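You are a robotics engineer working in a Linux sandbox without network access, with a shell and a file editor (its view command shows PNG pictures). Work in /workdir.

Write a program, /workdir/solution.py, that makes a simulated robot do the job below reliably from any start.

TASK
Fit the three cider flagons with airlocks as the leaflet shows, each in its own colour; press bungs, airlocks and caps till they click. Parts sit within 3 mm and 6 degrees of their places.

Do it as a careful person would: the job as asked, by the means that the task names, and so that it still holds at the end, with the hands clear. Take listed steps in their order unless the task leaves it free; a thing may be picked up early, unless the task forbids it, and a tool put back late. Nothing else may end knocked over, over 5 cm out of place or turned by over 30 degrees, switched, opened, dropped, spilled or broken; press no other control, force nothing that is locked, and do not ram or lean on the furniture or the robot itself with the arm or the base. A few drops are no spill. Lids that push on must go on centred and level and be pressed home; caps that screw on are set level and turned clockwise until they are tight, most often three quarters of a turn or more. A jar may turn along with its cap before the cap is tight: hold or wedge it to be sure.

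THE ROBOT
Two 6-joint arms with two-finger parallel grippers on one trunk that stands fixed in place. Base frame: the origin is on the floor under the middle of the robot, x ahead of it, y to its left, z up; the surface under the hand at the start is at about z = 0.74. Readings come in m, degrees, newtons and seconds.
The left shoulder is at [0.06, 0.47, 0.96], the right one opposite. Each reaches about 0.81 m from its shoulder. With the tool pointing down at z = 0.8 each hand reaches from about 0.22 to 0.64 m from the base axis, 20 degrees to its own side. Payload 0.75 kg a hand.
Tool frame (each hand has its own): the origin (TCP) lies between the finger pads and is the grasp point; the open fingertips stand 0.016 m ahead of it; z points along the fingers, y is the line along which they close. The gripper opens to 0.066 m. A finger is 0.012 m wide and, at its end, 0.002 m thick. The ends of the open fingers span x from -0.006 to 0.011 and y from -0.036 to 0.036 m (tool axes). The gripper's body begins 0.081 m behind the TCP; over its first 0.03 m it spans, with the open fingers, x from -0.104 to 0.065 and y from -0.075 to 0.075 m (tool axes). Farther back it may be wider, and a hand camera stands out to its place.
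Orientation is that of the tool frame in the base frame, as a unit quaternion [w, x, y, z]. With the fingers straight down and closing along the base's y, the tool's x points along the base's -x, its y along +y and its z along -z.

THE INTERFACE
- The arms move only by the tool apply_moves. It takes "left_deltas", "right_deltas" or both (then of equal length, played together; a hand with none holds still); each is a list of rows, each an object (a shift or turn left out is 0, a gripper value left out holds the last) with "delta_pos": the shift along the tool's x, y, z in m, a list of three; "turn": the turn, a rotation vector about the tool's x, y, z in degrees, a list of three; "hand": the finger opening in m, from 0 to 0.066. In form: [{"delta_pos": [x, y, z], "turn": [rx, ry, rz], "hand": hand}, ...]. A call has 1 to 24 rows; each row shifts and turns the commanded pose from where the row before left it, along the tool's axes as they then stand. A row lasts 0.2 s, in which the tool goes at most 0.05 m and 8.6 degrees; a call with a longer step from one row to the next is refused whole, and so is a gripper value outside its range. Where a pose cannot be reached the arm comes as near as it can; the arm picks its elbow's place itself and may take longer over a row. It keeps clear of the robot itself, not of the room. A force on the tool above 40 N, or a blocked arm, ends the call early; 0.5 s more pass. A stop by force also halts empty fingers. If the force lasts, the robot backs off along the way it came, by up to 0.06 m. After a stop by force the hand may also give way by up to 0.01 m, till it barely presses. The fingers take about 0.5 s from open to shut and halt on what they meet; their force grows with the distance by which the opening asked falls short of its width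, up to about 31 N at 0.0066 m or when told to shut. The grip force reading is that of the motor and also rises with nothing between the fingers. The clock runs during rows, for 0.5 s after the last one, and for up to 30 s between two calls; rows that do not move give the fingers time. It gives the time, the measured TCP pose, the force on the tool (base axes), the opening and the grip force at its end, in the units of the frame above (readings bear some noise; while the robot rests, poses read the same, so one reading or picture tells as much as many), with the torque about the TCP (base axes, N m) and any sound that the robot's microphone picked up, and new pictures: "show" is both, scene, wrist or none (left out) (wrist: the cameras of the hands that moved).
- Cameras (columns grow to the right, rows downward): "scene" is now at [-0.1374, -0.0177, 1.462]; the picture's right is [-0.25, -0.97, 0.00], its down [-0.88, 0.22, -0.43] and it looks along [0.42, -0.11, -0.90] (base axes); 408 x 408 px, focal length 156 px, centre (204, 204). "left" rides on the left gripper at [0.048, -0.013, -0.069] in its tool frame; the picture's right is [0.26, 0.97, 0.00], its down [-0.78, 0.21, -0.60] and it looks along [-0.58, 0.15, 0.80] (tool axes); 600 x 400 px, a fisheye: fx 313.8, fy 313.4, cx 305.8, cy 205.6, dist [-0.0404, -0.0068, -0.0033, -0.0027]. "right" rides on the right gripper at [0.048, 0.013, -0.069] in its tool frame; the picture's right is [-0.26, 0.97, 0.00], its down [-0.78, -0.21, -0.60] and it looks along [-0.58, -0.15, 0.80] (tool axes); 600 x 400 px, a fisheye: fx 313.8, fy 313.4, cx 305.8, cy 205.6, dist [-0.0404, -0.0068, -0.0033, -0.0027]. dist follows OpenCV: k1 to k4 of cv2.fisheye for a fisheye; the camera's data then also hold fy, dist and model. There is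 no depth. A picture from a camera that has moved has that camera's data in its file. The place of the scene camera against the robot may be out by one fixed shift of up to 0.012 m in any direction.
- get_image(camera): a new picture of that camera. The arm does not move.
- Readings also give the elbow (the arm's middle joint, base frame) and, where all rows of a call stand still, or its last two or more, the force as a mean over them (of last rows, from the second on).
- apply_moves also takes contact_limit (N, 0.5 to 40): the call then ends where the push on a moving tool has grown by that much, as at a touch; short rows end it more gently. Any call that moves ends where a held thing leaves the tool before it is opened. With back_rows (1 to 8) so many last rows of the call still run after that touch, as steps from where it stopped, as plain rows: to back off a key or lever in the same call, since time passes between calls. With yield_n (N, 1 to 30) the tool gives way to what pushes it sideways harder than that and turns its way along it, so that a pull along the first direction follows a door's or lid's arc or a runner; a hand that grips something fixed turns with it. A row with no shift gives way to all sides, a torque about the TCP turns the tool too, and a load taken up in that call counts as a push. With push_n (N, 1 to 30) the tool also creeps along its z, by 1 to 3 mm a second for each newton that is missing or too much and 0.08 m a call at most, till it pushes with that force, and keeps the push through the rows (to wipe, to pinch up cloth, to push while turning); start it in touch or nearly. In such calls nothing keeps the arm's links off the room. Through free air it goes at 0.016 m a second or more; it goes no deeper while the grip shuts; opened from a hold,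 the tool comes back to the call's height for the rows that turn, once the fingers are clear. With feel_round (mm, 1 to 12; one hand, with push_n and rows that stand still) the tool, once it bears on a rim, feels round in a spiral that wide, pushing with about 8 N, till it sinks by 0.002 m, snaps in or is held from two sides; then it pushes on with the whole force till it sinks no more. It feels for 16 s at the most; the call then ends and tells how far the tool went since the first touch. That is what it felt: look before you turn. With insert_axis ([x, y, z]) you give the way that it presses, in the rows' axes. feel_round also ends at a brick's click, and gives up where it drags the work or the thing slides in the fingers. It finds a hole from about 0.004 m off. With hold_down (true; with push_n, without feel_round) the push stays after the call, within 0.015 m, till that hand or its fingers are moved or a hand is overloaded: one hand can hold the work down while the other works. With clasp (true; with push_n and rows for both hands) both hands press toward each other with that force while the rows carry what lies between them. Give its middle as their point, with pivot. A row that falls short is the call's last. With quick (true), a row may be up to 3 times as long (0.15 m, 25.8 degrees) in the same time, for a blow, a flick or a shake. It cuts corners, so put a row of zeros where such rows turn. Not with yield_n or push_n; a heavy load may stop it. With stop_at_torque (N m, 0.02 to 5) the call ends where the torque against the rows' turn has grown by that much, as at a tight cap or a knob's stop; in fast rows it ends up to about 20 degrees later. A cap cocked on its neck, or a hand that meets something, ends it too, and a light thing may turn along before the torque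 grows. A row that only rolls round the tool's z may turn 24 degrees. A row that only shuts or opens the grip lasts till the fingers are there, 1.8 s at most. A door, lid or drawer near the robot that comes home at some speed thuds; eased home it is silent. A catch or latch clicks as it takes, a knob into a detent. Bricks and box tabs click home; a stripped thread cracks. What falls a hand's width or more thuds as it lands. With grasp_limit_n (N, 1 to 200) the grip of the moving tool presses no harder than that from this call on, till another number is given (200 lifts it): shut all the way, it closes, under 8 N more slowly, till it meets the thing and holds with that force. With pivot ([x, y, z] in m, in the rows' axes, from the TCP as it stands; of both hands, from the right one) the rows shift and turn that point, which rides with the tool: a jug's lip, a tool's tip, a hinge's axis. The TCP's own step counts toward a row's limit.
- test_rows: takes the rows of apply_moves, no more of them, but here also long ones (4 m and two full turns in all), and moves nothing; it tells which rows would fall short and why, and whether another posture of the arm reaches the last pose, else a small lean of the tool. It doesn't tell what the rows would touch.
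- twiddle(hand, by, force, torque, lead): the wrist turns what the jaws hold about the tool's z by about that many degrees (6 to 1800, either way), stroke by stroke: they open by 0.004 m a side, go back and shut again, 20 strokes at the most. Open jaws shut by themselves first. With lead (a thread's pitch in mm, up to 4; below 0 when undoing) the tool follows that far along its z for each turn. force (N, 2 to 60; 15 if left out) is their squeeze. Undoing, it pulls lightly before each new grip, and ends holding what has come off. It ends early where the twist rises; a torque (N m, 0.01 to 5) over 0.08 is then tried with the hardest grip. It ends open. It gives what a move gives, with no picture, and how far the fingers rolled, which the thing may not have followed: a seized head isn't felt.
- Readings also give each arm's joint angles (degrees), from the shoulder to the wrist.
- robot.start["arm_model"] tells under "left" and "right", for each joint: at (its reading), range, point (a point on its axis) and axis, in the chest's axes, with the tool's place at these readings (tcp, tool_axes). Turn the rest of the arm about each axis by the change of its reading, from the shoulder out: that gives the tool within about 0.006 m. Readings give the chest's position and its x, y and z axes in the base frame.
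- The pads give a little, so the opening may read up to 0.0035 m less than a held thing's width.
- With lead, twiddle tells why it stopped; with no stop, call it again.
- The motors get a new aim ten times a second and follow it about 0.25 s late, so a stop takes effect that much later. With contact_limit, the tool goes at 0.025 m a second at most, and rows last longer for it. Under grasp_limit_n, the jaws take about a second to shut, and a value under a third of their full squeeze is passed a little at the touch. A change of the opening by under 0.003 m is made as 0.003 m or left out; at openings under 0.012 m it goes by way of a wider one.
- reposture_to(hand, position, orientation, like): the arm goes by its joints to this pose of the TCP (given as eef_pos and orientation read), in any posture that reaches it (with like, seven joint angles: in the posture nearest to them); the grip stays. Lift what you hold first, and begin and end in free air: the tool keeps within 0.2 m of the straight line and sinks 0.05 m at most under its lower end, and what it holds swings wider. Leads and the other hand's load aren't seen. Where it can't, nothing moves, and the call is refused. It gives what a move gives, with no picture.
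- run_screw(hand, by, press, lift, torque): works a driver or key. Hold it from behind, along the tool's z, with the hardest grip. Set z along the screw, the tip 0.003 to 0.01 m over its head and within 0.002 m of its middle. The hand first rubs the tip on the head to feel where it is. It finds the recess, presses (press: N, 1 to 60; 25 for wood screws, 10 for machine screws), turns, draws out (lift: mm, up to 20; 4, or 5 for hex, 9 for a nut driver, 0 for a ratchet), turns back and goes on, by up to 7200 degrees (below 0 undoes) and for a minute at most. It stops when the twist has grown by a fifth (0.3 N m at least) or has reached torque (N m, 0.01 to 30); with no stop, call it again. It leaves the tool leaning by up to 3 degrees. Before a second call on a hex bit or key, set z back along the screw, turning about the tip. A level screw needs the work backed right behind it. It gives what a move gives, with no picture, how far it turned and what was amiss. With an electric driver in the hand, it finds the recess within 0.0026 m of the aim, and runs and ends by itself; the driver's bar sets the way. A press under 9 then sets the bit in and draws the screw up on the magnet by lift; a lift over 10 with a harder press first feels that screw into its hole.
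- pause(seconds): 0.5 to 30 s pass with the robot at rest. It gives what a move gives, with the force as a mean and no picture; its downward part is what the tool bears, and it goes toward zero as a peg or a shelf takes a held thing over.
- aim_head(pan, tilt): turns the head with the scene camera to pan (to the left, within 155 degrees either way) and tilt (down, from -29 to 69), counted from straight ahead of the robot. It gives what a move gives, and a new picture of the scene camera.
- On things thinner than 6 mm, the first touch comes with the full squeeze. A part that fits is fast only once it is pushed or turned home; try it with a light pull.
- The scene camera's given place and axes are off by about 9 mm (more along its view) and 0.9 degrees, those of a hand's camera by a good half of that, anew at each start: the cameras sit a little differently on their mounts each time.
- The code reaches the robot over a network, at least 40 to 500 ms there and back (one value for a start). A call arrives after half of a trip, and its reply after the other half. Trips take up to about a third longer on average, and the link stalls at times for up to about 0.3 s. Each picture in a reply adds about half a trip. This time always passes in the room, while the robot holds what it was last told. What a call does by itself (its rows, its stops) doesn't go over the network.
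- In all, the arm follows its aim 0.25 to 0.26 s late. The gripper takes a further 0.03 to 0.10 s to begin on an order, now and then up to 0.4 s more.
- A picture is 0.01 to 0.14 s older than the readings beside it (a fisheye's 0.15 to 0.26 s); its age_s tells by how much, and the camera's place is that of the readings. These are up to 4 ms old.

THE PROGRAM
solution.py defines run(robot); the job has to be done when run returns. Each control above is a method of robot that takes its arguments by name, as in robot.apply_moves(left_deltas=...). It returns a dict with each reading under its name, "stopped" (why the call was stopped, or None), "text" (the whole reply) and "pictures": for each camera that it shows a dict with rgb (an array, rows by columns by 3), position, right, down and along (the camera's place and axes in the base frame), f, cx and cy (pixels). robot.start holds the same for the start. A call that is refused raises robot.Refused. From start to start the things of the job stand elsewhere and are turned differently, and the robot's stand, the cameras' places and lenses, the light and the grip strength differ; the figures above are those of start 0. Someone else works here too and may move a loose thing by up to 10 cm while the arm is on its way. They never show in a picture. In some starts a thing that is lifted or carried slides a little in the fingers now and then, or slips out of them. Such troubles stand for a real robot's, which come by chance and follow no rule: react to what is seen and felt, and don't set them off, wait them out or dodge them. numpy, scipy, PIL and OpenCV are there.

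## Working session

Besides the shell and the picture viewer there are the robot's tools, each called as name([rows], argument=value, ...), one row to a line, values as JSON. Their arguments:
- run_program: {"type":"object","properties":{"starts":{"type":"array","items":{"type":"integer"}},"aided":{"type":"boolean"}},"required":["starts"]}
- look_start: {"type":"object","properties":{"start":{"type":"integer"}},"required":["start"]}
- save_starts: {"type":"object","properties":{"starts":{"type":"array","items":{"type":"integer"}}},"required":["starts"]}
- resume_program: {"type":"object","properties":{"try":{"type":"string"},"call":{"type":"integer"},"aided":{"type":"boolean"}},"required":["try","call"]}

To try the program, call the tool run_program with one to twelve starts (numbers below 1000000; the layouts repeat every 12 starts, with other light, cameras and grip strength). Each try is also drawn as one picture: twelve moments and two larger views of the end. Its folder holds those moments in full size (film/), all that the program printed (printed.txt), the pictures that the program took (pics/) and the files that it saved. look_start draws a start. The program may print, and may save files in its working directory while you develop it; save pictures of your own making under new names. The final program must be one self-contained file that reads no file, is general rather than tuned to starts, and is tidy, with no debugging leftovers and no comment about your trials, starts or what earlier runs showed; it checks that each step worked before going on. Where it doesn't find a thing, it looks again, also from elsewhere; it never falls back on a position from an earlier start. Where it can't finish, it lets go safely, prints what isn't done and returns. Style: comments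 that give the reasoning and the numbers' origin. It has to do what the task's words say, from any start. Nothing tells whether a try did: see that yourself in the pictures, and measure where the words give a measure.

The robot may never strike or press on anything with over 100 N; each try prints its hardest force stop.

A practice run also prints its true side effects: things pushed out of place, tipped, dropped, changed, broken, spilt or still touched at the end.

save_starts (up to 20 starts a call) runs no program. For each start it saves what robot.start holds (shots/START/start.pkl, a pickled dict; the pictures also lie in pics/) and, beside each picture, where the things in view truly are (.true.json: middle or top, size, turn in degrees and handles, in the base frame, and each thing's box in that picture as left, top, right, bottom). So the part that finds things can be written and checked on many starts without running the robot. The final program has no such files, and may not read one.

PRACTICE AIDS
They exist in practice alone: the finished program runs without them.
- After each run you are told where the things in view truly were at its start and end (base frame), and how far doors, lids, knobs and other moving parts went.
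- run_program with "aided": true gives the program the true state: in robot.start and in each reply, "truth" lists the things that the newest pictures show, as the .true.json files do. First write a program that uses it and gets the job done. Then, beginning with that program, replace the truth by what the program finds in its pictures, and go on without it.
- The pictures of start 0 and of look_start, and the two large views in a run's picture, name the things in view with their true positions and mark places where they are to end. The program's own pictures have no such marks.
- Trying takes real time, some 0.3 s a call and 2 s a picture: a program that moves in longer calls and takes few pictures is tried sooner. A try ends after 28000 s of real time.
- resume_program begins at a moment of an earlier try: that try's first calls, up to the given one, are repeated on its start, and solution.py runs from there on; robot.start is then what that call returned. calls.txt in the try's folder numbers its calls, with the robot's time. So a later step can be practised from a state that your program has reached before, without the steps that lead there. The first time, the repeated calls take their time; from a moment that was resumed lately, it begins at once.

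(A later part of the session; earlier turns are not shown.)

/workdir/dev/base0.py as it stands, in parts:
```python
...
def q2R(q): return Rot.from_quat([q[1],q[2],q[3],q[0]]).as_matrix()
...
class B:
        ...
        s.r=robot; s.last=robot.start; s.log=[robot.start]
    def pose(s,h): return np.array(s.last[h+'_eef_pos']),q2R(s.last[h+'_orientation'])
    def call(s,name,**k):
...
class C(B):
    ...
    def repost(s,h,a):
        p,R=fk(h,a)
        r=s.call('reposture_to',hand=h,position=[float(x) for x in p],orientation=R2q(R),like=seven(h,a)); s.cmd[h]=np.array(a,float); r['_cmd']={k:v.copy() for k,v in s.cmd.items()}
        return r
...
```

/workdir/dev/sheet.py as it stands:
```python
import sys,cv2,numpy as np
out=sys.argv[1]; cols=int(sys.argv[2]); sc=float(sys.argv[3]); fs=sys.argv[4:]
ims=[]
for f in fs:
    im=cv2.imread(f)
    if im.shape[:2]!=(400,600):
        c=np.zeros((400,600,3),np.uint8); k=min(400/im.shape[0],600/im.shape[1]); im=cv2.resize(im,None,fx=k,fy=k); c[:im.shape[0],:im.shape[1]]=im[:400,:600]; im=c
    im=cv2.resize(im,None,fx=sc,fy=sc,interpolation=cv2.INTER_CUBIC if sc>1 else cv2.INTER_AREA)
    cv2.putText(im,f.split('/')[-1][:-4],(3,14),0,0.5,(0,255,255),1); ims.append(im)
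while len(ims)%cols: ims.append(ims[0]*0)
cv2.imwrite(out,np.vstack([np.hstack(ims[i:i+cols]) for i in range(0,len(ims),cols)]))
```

run_program(starts=[0], aided=true)

```text
start 0: the program ran to its end; ended at 94 s after 48 calls; force stops 0; side effects: none; picture: runs/006_start0/film.png
truly, at the start (base frame, m): red neck ring middle [0.33, -0.066, 0.746], turned 128.0 degrees; float bell middle [0.3, -0.524, 0.761], turned 119.0 degrees; green neck ring middle [0.528, 0.039, 0.746], turned -149.0 degrees; float bell middle [0.256, -0.506, 0.761], turned -14.0 degrees; purple neck ring middle [0.263, -0.424, 0.746], turned -10.0 degrees; float bell middle [0.516, -0.701, 0.761], turned 3.0 degrees; red bung middle [0.499, -0.054, 0.753], turned -123.0 degrees; red airlock middle [0.528, -0.306, 0.757], turned -53.0 degrees; red dust cap middle [0.292, -0.618, 0.751], turned -7.0 degrees; green bung middle [0.569, -0.221, 0.753], turned 10.0 degrees; green airlock middle [0.514, -0.599, 0.757], turned -160.0 degrees; green dust cap middle [0.592, -0.408, 0.751], turned -29.0 degrees; purple bung middle [0.34, 0.169, 0.753], turned 45.0 degrees; purple airlock middle [0.46, -0.725, 0.757], turned -94.0 degrees; purple dust cap middle [0.298, -0.172, 0.751], turned -130.0 degrees; flagon carrier middle [0.4, -0.3, 0.81], turned -90.0 degrees
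truly, at the end (base frame, m): red neck ring middle [0.33, -0.066, 0.746], turned 128.0 degrees; float bell middle [0.3, -0.524, 0.761], turned 119.0 degrees; green neck ring middle [0.528, 0.039, 0.746], turned -149.0 degrees; float bell middle [0.256, -0.506, 0.761], turned -14.0 degrees; purple neck ring middle [0.263, -0.424, 0.746], turned -10.0 degrees; float bell middle [0.516, -0.701, 0.761], turned 3.0 degrees; red bung middle [0.499, -0.054, 0.753], turned -123.0 degrees; red airlock middle [0.528, -0.306, 0.757], turned -53.0 degrees; red dust cap middle [0.292, -0.618, 0.751], turned -7.0 degrees; green bung middle [0.569, -0.221, 0.753], turned 10.0 degrees; green airlock middle [0.505, -0.58, 0.757], turned 133.0 degrees; green dust cap middle [0.592, -0.408, 0.751], turned -29.0 degrees; purple bung middle [0.377, 0.213, 0.755], turned 92.0 degrees; purple airlock middle [0.46, -0.725, 0.757], turned -94.0 degrees; purple dust cap middle [0.298, -0.172, 0.751], turned -130.0 degrees; airlock stand middle [0.395, -0.62, 0.753], turned -90.0 degrees
2] 
 t 3.2 q-cmd [-0.11  1.85 -0.17 -0.47  0.42  0.42] dp [  3.5   1.3 -13.2] [7.4, 7.0, 3.7] [-0.17, 0.13, 0.06] 
 t 4.8 q-cmd [ 0.03  0.3   0.66  0.    0.24 -0.17] dp [-2.   3.3 -6. ] [-8.93, 11.82, -3.09] [0.18, 0.16, 0.0] 
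 t 8.4 q-cmd [ 0.03  0.5   0.46  0.3   0.14 -0.37] dp [-0.6  2.3 -6.5] [-5.85, 7.78, -1.17] [0.19, 0.19, 0.02] 
 t 11.6 q-cmd [ 0.03  0.6   0.36  0.2   0.04 -0.27] dp [-0.6  1.8 -6.8] [-3.91, 5.35, -0.68] [0.05, 0.13, 0.02] 
 t 14.8 q-cmd [ 0.03  0.7   0.26  0.2   0.04 -0.07] dp [-0.6  1.6 -7. ] [-3.57, 4.35, -0.39] [0.14, 0.22, 0.0] 
 t 24.4 q-cmd [-0.07  0.8  -0.04  0.    0.14  0.43] dp [-0.2  0.2 -6.6] [1.16, -1.83, 2.28] [0.06, -0.05, 0.0] 
 t 27.5 q-cmd [-0.07  0.8  -0.04  0.1   0.04  0.33] dp [ 0.   0.1 -6.9] [-0.83, 0.33, 0.94] [-0.21, -0.17, -0.04] 
 t 30.5 q-cmd [-0.07  0.9  -0.04  0.1   0.14  0.23] dp [ 0.   0.4 -7. ] [-3.7, 5.09, -0.78] [-0.05, -0.08, -0.08] 
 t 33.9 q-cmd [ 0.43  0.23  0.69  0.2  -0.22 -0.07] dp [-1.9  2.6 -5. ] [-9.34, -0.51, -5.11] [0.08, -0.24, 0.03] 
 t 41.1 q-cmd [-0.23  2.61 -0.41  0.    0.5  -0.23] dp [ -2.8   0.9 -16.3] [8.71, -10.22, -1.23] [0.2, 0.2, 0.06] 
 t 43.1 q-cmd [-0.03  0.66 -0.7   0.    0.54 -0.13] dp [ 0.4 -0.9 -1.3] [1.96, -2.35, 3.88] [0.24, 0.15, 0.01] 
 t 44.8 q-cmd [-0.03  0.6  -0.67  0.1   0.47 -0.03] dp [ 0.6 -0.5 -1.7] [1.87, -2.23, 4.01] [0.18, 0.17, 0.02] 
 t 54.2 q-cmd [-0.2   1.4  -0.72 -4.61 -0.41  4.9 ] dp [ 0.4  1.2 -8.1] [4.28, -4.36, -4.08] [-0.14, -0.11, 0.07] 
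 t 56.4 q-cmd [-1.18  0.13 -0.75 -4.85 -0.92  4.95] dp [ 2.3 -1.4 -0.1] [3.48, -2.69, 4.66] [0.1, 0.07, -0.05] 
 t 61.0 q-cmd [ 0.06  0.07  0.57 -0.07 -0.19  0.08] dp [-2.2  4.4 -2.9] [-3.01, 7.04, 4.43] [0.05, -0.17, 0.01] 
 t 68.9 q-cmd [-0.03  2.31  0.79  0.1  -0.3  -0.03] dp [ -4.5   5.1 -20.2] [-0.88, 0.4, -6.76] [-0.15, -0.26, -0.02] 
 t 71.7 q-cmd [ 0.36  0.43  0.19 -0.2   0.48  0.06] dp [-3.   2.7 -4.5] [-11.78, 3.47, -0.99] [-0.04, -0.12, 0.02] 
 t 75.1 q-cmd [ 0.16  0.24 -0.06 -0.2   0.12  0.06] dp [-0.5  1.1 -1.5] [3.47, -0.62, 3.74] [0.1, 0.25, 0.02] 
 t 76.8 q-cmd [ 0.16 -0.27 -0.07 -0.2  -0.16  0.16] dp [1.4 0.2 2.9] [4.13, -0.79, 7.5] [0.08, 0.06, 0.07] 
 t 81.6 q-cmd [ 0.06  0.53  0.03  0.   -0.06 -0.04] dp [-1.9  1.  -4.2] [-1.09, 0.39, 2.45] [-0.03, 0.01, -0.01] 
 t 86.6 q-cmd [-0.74  0.53 -0.17 -0.5  -0.16  0.46] dp [-2.8 -7.4 -3.4] [0.05, -5.29, 7.52] [-0.01, -0.08, -0.08] 
 t 94.0 q-cmd [-0.04  2.83  0.49  0.1  -0.12 -0.34] dp [ -5.9   1.7 -25.4] [-1.25, 0.66, -6.37] [-0.05, -0.26, 0.03]
```

View /workdir/v/a.png

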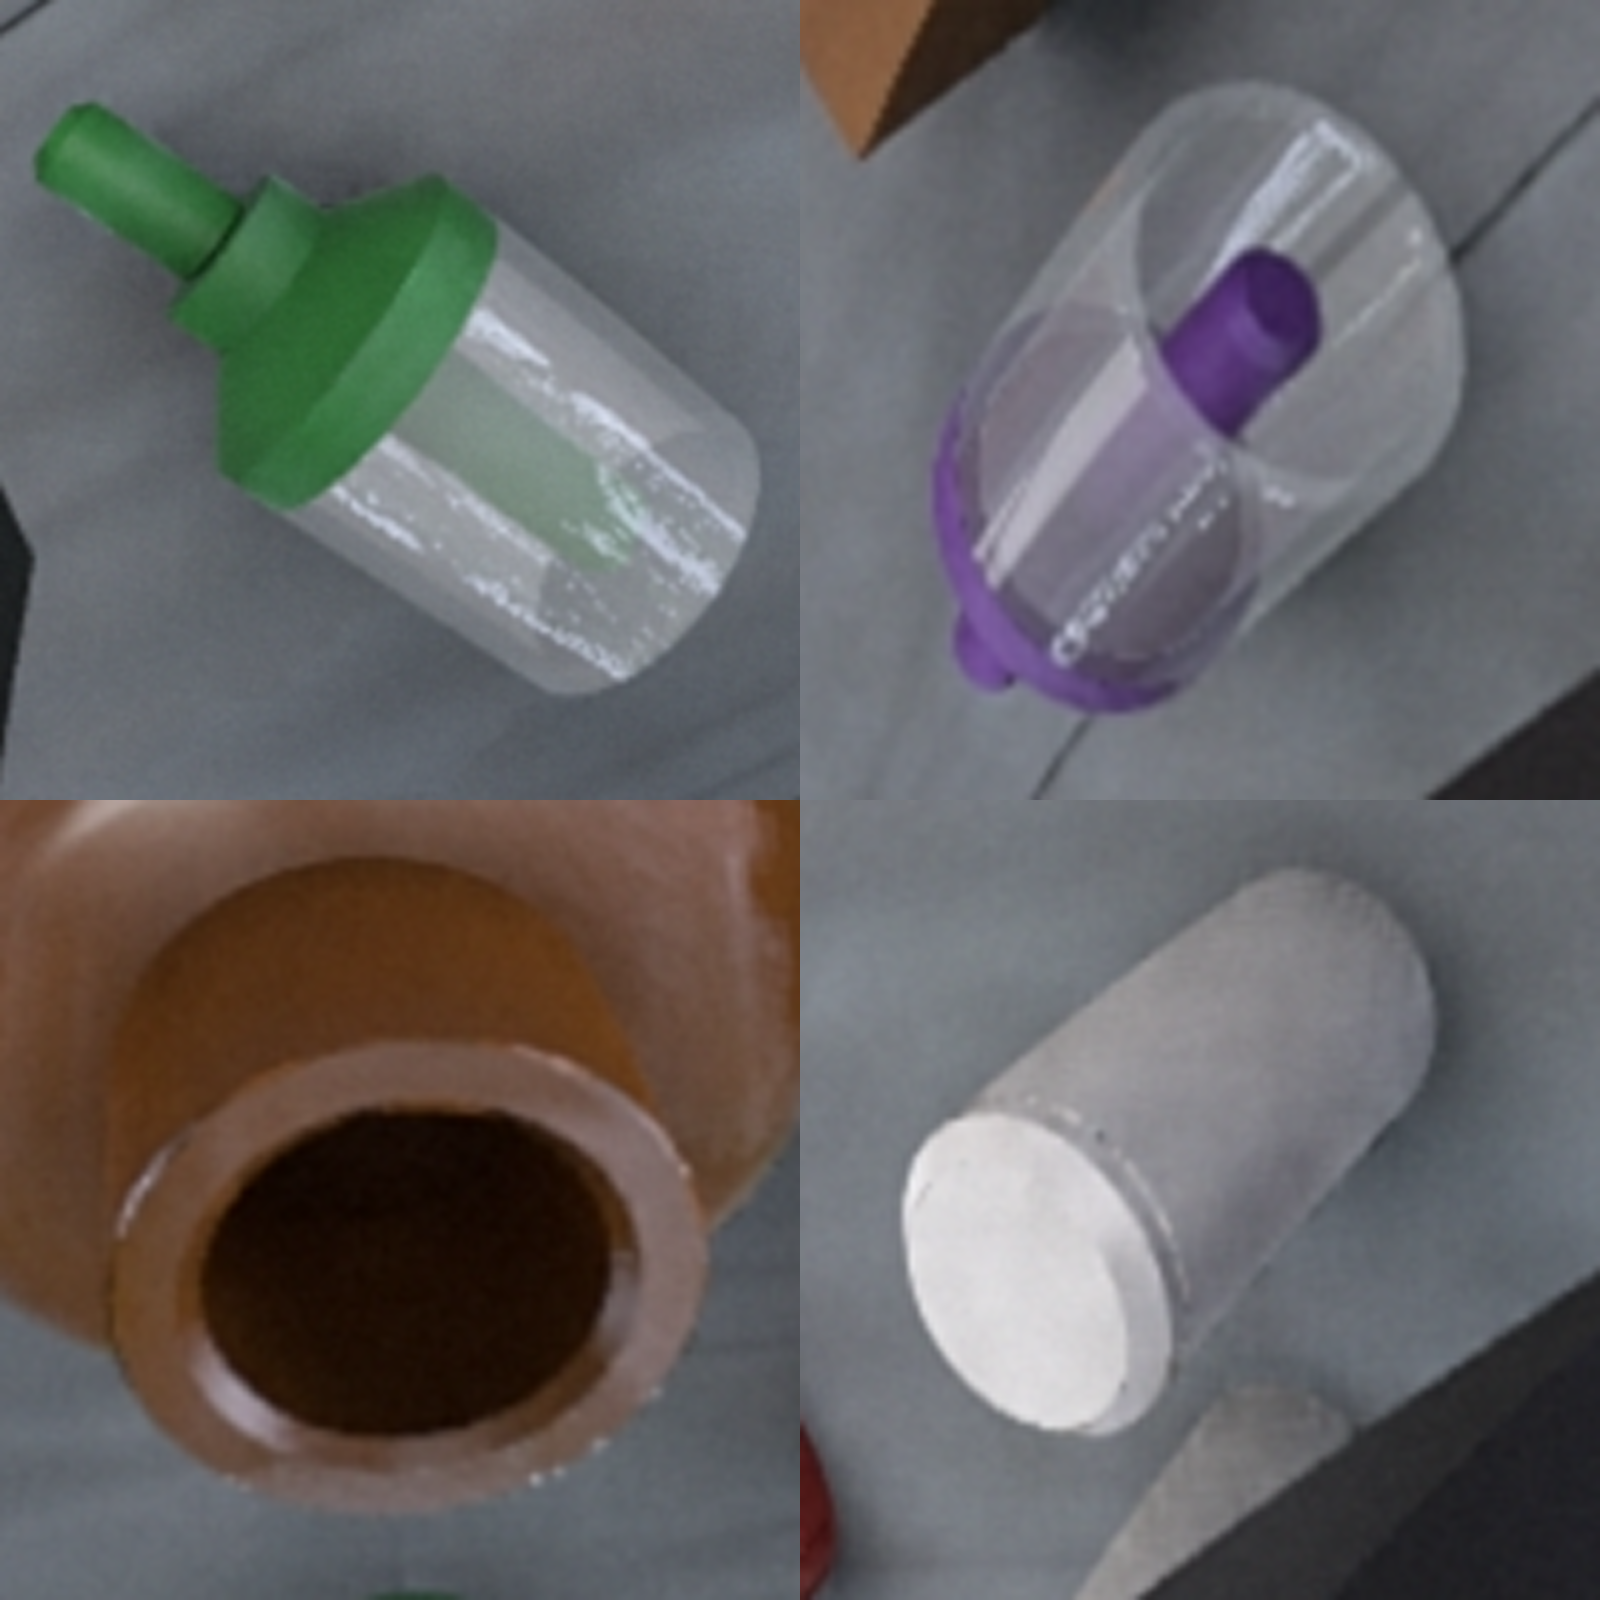

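```bash
cd /workdir; ls runs/006_start0/pics/*.png | tr '\n' ' '; python3 dev/sheet.py v/a.png 3 1 $(ls runs/006_start0/pics/*.png | tail -n +4 | head -9); python3 dev/sheet.py v/b.png 3 1 $(ls runs/006_start0/pics/*.png | tail -n +13)
```

```text
runs/006_start0/pics/000_left.png runs/006_start0/pics/000_right.png runs/006_start0/pics/000_scene.png runs/006_start0/pics/004_right.png runs/006_start0/pics/007_right.png runs/006_start0/pics/009_right.png runs/006_start0/pics/012_right.png runs/006_start0/pics/016_right.png runs/006_start0/pics/019_right.png runs/006_start0/pics/021_right.png runs/006_start0/pics/027_left.png runs/006_start0/pics/029_left.png runs/006_start0/pics/032_left.png runs/006_start0/pics/036_left.png runs/006_start0/pics/039_left.png runs/006_start0/pics/041_left.png runs/006_start0/pics/045_left.png runs/006_start0/pics/048_right.png runs/006_start0/pics/050_right.png runs/006_start0/pics/053_right.png runs/006_start0/pics/055_right.png runs/006_start0/pics/058_right.png runs/006_start0/pics/062_right.png 
```

View /workdir/v/a.png

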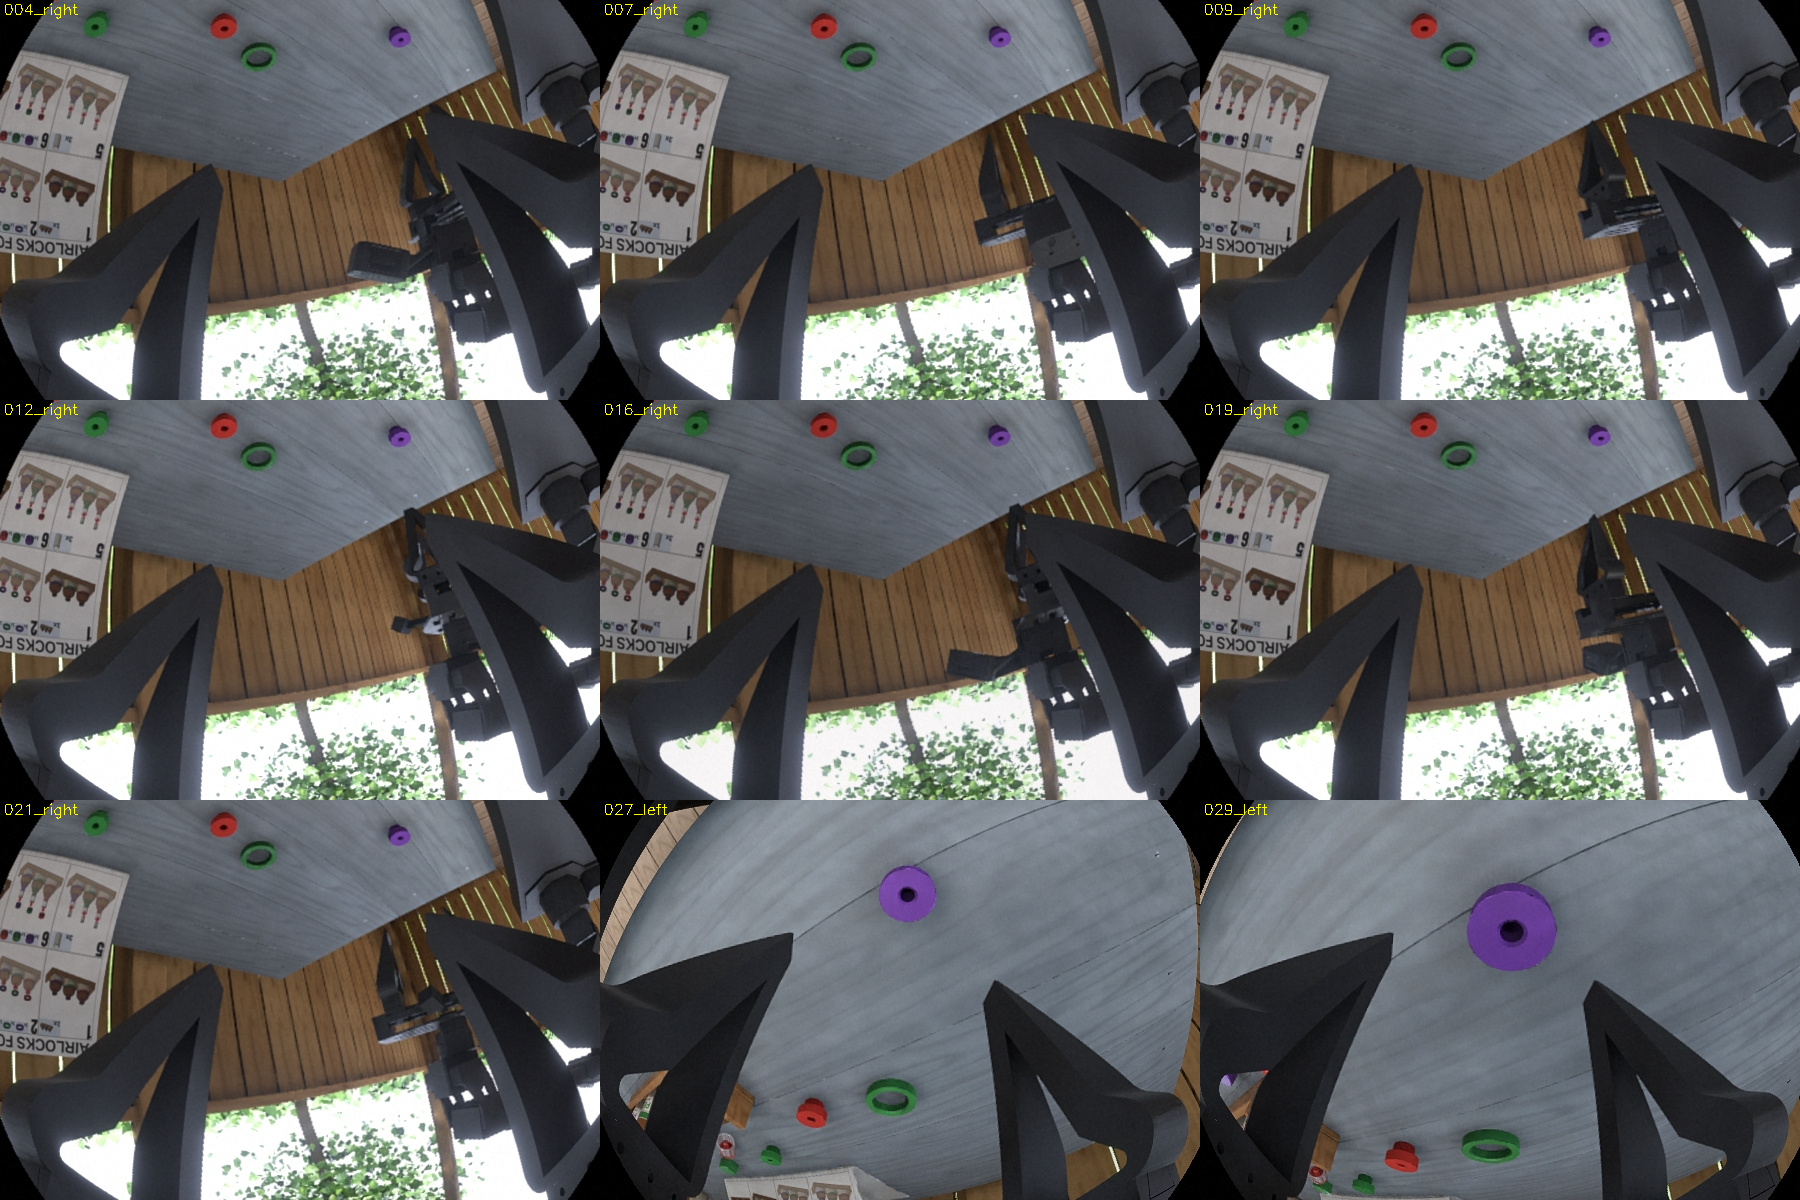

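View /workdir/v/b.png

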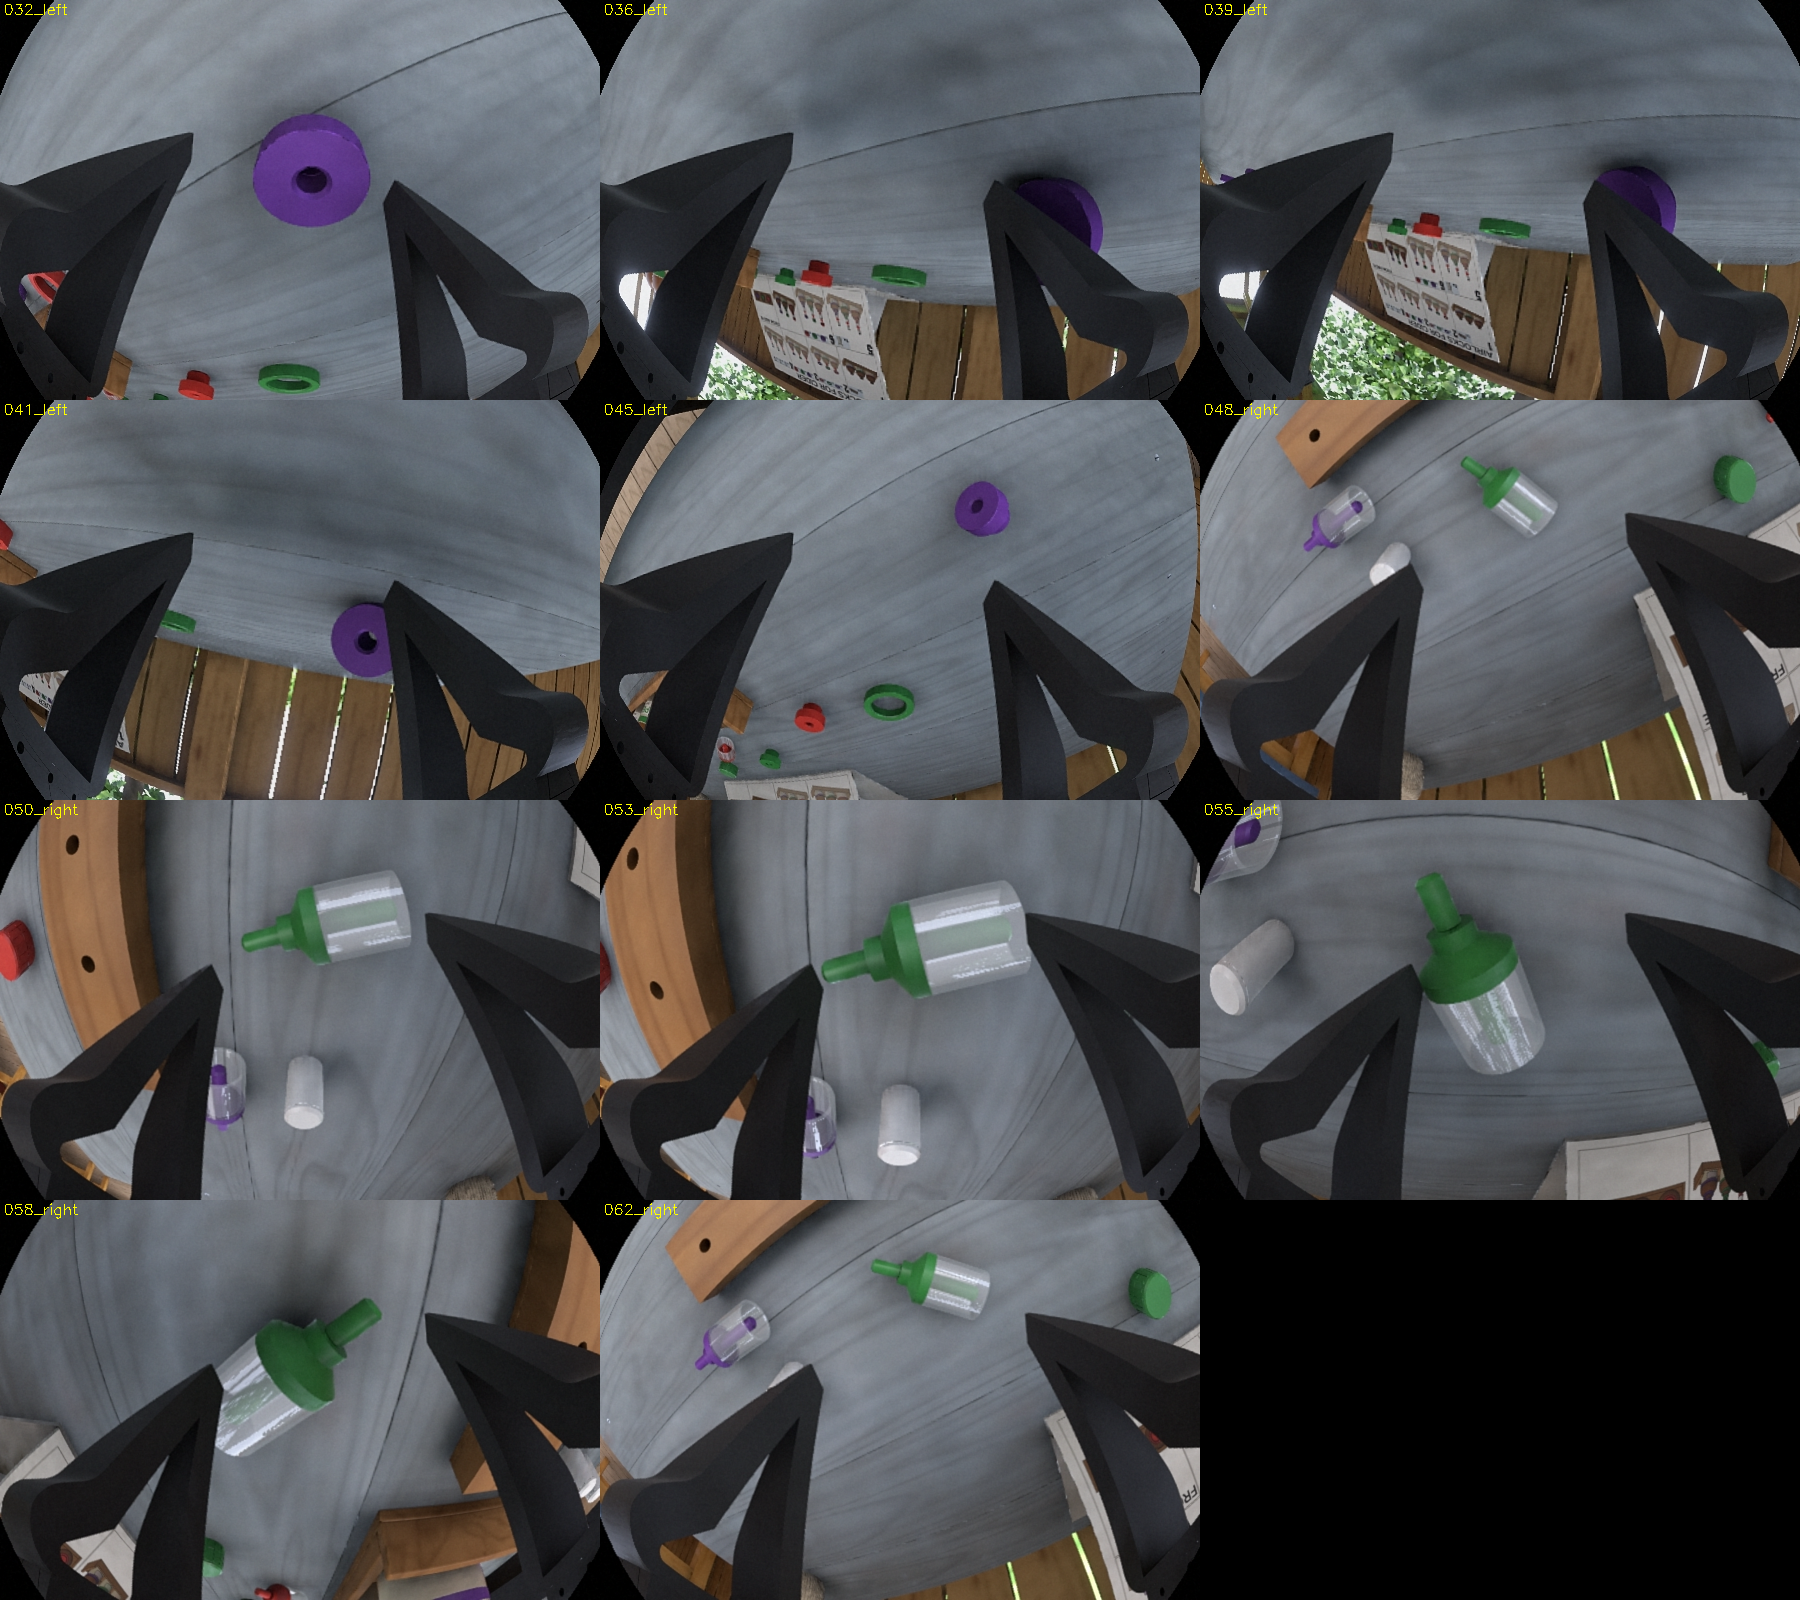

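```bash
cd /workdir; python3 - <<'EOF'
import pickle,json,numpy as np,cv2,sys
sys.path.insert(0,'dev')
# colour statistics of parts over starts
from base0 import *
def proj(pic,P):
    Rc=np.array([pic['right'],pic['down'],pic['along']]).T
    X=(np.atleast_2d(P)-pic['position'])@Rc
    r=np.hypot(X[:,0],X[:,1]); th=np.arctan2(r,X[:,2]); k=pic['dist']
    d=th*(1+k[0]*th**2+k[1]*th**4+k[2]*th**6+k[3]*th**8)/r
    return np.c_[pic['cx']+pic['f']*d*X[:,0],pic['cy']+pic['fy']*d*X[:,1]]
H=np.zeros((256,360*2))
for i in range(12):
    s=pickle.load(open(f'shots/{i}/start.pkl','rb'))
    for c in ['left','right']:
        p=s['pictures'][c]; im=cv2.GaussianBlur(p['rgb'],(0,0),0.8).astype(np.float32)/255
        Rt=q2R(s[c+'_orientation']); Rc=np.array([p['right'],p['down'],p['along']]).T
        print(i,c,'f',p['f'],p['fy'],p['cx'],p['cy'],p['dist'],'mount',(Rt.T@(p['position']-s[c+'_eef_pos'])*1000).round(1),Rot.from_matrix(Rt.T@Rc).as_rotvec(degrees=True).round(1), 'tab',np.median(p['rgb'][20:110,150:450].reshape(-1,3),0),'fing',np.median(p['rgb'][250:300,60:90].reshape(-1,3),0))
        hsv=cv2.cvtColor(im,cv2.COLOR_RGB2HSV); m=hsv[...,2]>0.15
        np.add.at(H,((hsv[...,1][m]*255).astype(int),((hsv[...,0][m]+90)%360*2).astype(int)%720),1)
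v=cv2.applyColorMap((np.log1p(H)/np.log1p(H.max())*255).astype(np.uint8),cv2.COLORMAP_INFERNO)
v=cv2.resize(v,None,fx=2,fy=3,interpolation=0)
for h in range(0,360,20):
    x=(h+90)%360*4; cv2.putText(v,str(h),(x,760),0,0.45,(255,255,255)); cv2.line(v,(x,0),(x,768),(80,80,80))
for s in range(1,10): cv2.line(v,(0,int(s*76.8)),(1440,int(s*76.8)),(80,80,80))
cv2.imwrite('v/a.png',v)
EOF
```

```text
0 left f 313.8 313.4 305.8 205.6 [-0.0404 -0.0068 -0.0033 -0.0027] mount [ 48.1 -12.8 -68.5] [-31.  -24.   72.4] tab [162. 169. 180.] fing [30. 30. 33.]
0 right f 313.8 313.4 305.8 205.6 [-0.0404 -0.0068 -0.0033 -0.0027] mount [ 47.6  13.  -68.6] [-25.5 -33.2 100.8] tab [105.  87.  75.] fing [40. 38. 39.]
1 left f 313.8 313.4 305.8 205.6 [-0.0404 -0.0068 -0.0033 -0.0027] mount [ 48.  -13.1 -68.4] [-31.1 -24.1  72.5] tab [153. 157. 159.] fing [45. 46. 46.]
1 right f 313.8 313.4 305.8 205.6 [-0.0404 -0.0068 -0.0033 -0.0027] mount [ 48.1  13.2 -68.6] [-25.7 -33.5 100.7] tab [163. 167. 167.] fing [48. 48. 49.]
2 left f 313.8 313.4 305.8 205.6 [-0.0404 -0.0068 -0.0033 -0.0027] mount [ 47.5 -12.4 -68.6] [-31.2 -24.   72.5] tab [113. 116. 113.] fing [36. 35. 34.]
2 right f 313.8 313.4 305.8 205.6 [-0.0404 -0.0068 -0.0033 -0.0027] mount [ 47.4  12.2 -68.4] [-25.8 -33.4 100.8] tab [136. 131. 127.] fing [59.  55.5 53. ]
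3 left f 313.8 313.4 305.8 205.6 [-0.0404 -0.0068 -0.0033 -0.0027] mount [ 48.  -13.3 -68.8] [-31.1 -24.   72.3] tab [103. 104. 102.] fing [20. 19. 18.]
3 right f 313.8 313.4 305.8 205.6 [-0.0404 -0.0068 -0.0033 -0.0027] mount [ 48.   12.9 -68.4] [-25.8 -33.4 100.7] tab [ 97. 102.  96.] fing [45. 42. 40.]
4 left f 313.8 313.4 305.8 205.6 [-0.0404 -0.0068 -0.0033 -0.0027] mount [ 47.6 -12.8 -68.7] [-31.1 -23.9  72.4] tab [157. 155. 151.] fing [47. 45. 43.]
4 right f 313.8 313.4 305.8 205.6 [-0.0404 -0.0068 -0.0033 -0.0027] mount [ 48.   12.8 -69. ] [-25.6 -33.3 100.8] tab [143. 140. 134.] fing [41. 38. 36.]
5 left f 313.8 313.4 305.8 205.6 [-0.0404 -0.0068 -0.0033 -0.0027] mount [ 47.8 -13.  -68.9] [-31.1 -23.9  72.3] tab [173. 174. 165.] fing [70.5 65.  57. ]
5 right f 313.8 313.4 305.8 205.6 [-0.0404 -0.0068 -0.0033 -0.0027] mount [ 47.8  13.  -68.6] [-25.6 -33.3 100.7] tab [153. 155. 147.] fing [49. 45. 41.]
6 left f 313.8 313.4 305.8 205.6 [-0.0404 -0.0068 -0.0033 -0.0027] mount [ 47.8 -12.4 -68.9] [-31.1 -23.9  72.4] tab [152. 152. 159.] fing [64. 64. 66.]
6 right f 313.8 313.4 305.8 205.6 [-0.0404 -0.0068 -0.0033 -0.0027] mount [ 47.4  12.8 -68.8] [-25.6 -33.2 100.9] tab [152. 152. 158.] fing [59. 59. 63.]
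7 left f 313.8 313.4 305.8 205.6 [-0.0404 -0.0068 -0.0033 -0.0027] mount [ 47.3 -12.2 -68.6] [-31.1 -24.   72.4] tab [158. 154. 145.] fing [106.5  76.   55. ]
7 right f 313.8 313.4 305.8 205.6 [-0.0404 -0.0068 -0.0033 -0.0027] mount [ 47.6  12.2 -68.7] [-25.6 -33.3 100.8] tab [149. 148. 143.] fing [47. 45. 44.]
8 left f 313.8 313.4 305.8 205.6 [-0.0404 -0.0068 -0.0033 -0.0027] mount [ 47.9 -13.2 -68.6] [-31.  -23.9  72.5] tab [166. 170. 167.] fing [39. 37. 35.]
8 right f 313.8 313.4 305.8 205.6 [-0.0404 -0.0068 -0.0033 -0.0027] mount [ 48.2  12.8 -68.5] [-25.6 -33.3 100.8] tab [114.  89.  61.] fing [53. 49. 46.]
9 left f 313.8 313.4 305.8 205.6 [-0.0404 -0.0068 -0.0033 -0.0027] mount [ 47.9 -13.1 -68.4] [-31.2 -23.9  72.4] tab [176. 173. 163.] fing [41. 35. 32.]
9 right f 313.8 313.4 305.8 205.6 [-0.0404 -0.0068 -0.0033 -0.0027] mount [ 48.   13.3 -68.4] [-25.7 -33.4 100.7] tab [135. 140. 140.] fing [48. 47. 48.]
10 left f 313.8 313.4 305.8 205.6 [-0.0404 -0.0068 -0.0033 -0.0027] mount [ 47.9 -12.1 -68.6] [-31.1 -24.   72.5] tab [118. 126. 131.] fing [42. 43. 46.]
10 right f 313.8 313.4 305.8 205.6 [-0.0404 -0.0068 -0.0033 -0.0027] mount [ 44.5  12.1 -64.8] [-25.6 -33.4 100.9] tab [121. 113. 111.] fing [46. 42. 41.]
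11 left f 313.8 313.4 305.8 205.6 [-0.0404 -0.0068 -0.0033 -0.0027] mount [ 47.4 -12.5 -68.4] [-31.3 -24.   72.4] tab [136. 148. 154.] fing [24. 25. 26.]
11 right f 313.8 313.4 305.8 205.6 [-0.0404 -0.0068 -0.0033 -0.0027] mount [ 47.5  12.3 -68.7] [-25.7 -33.3 100.8] tab [121. 107.  88.] fing [50. 42. 38.]
```

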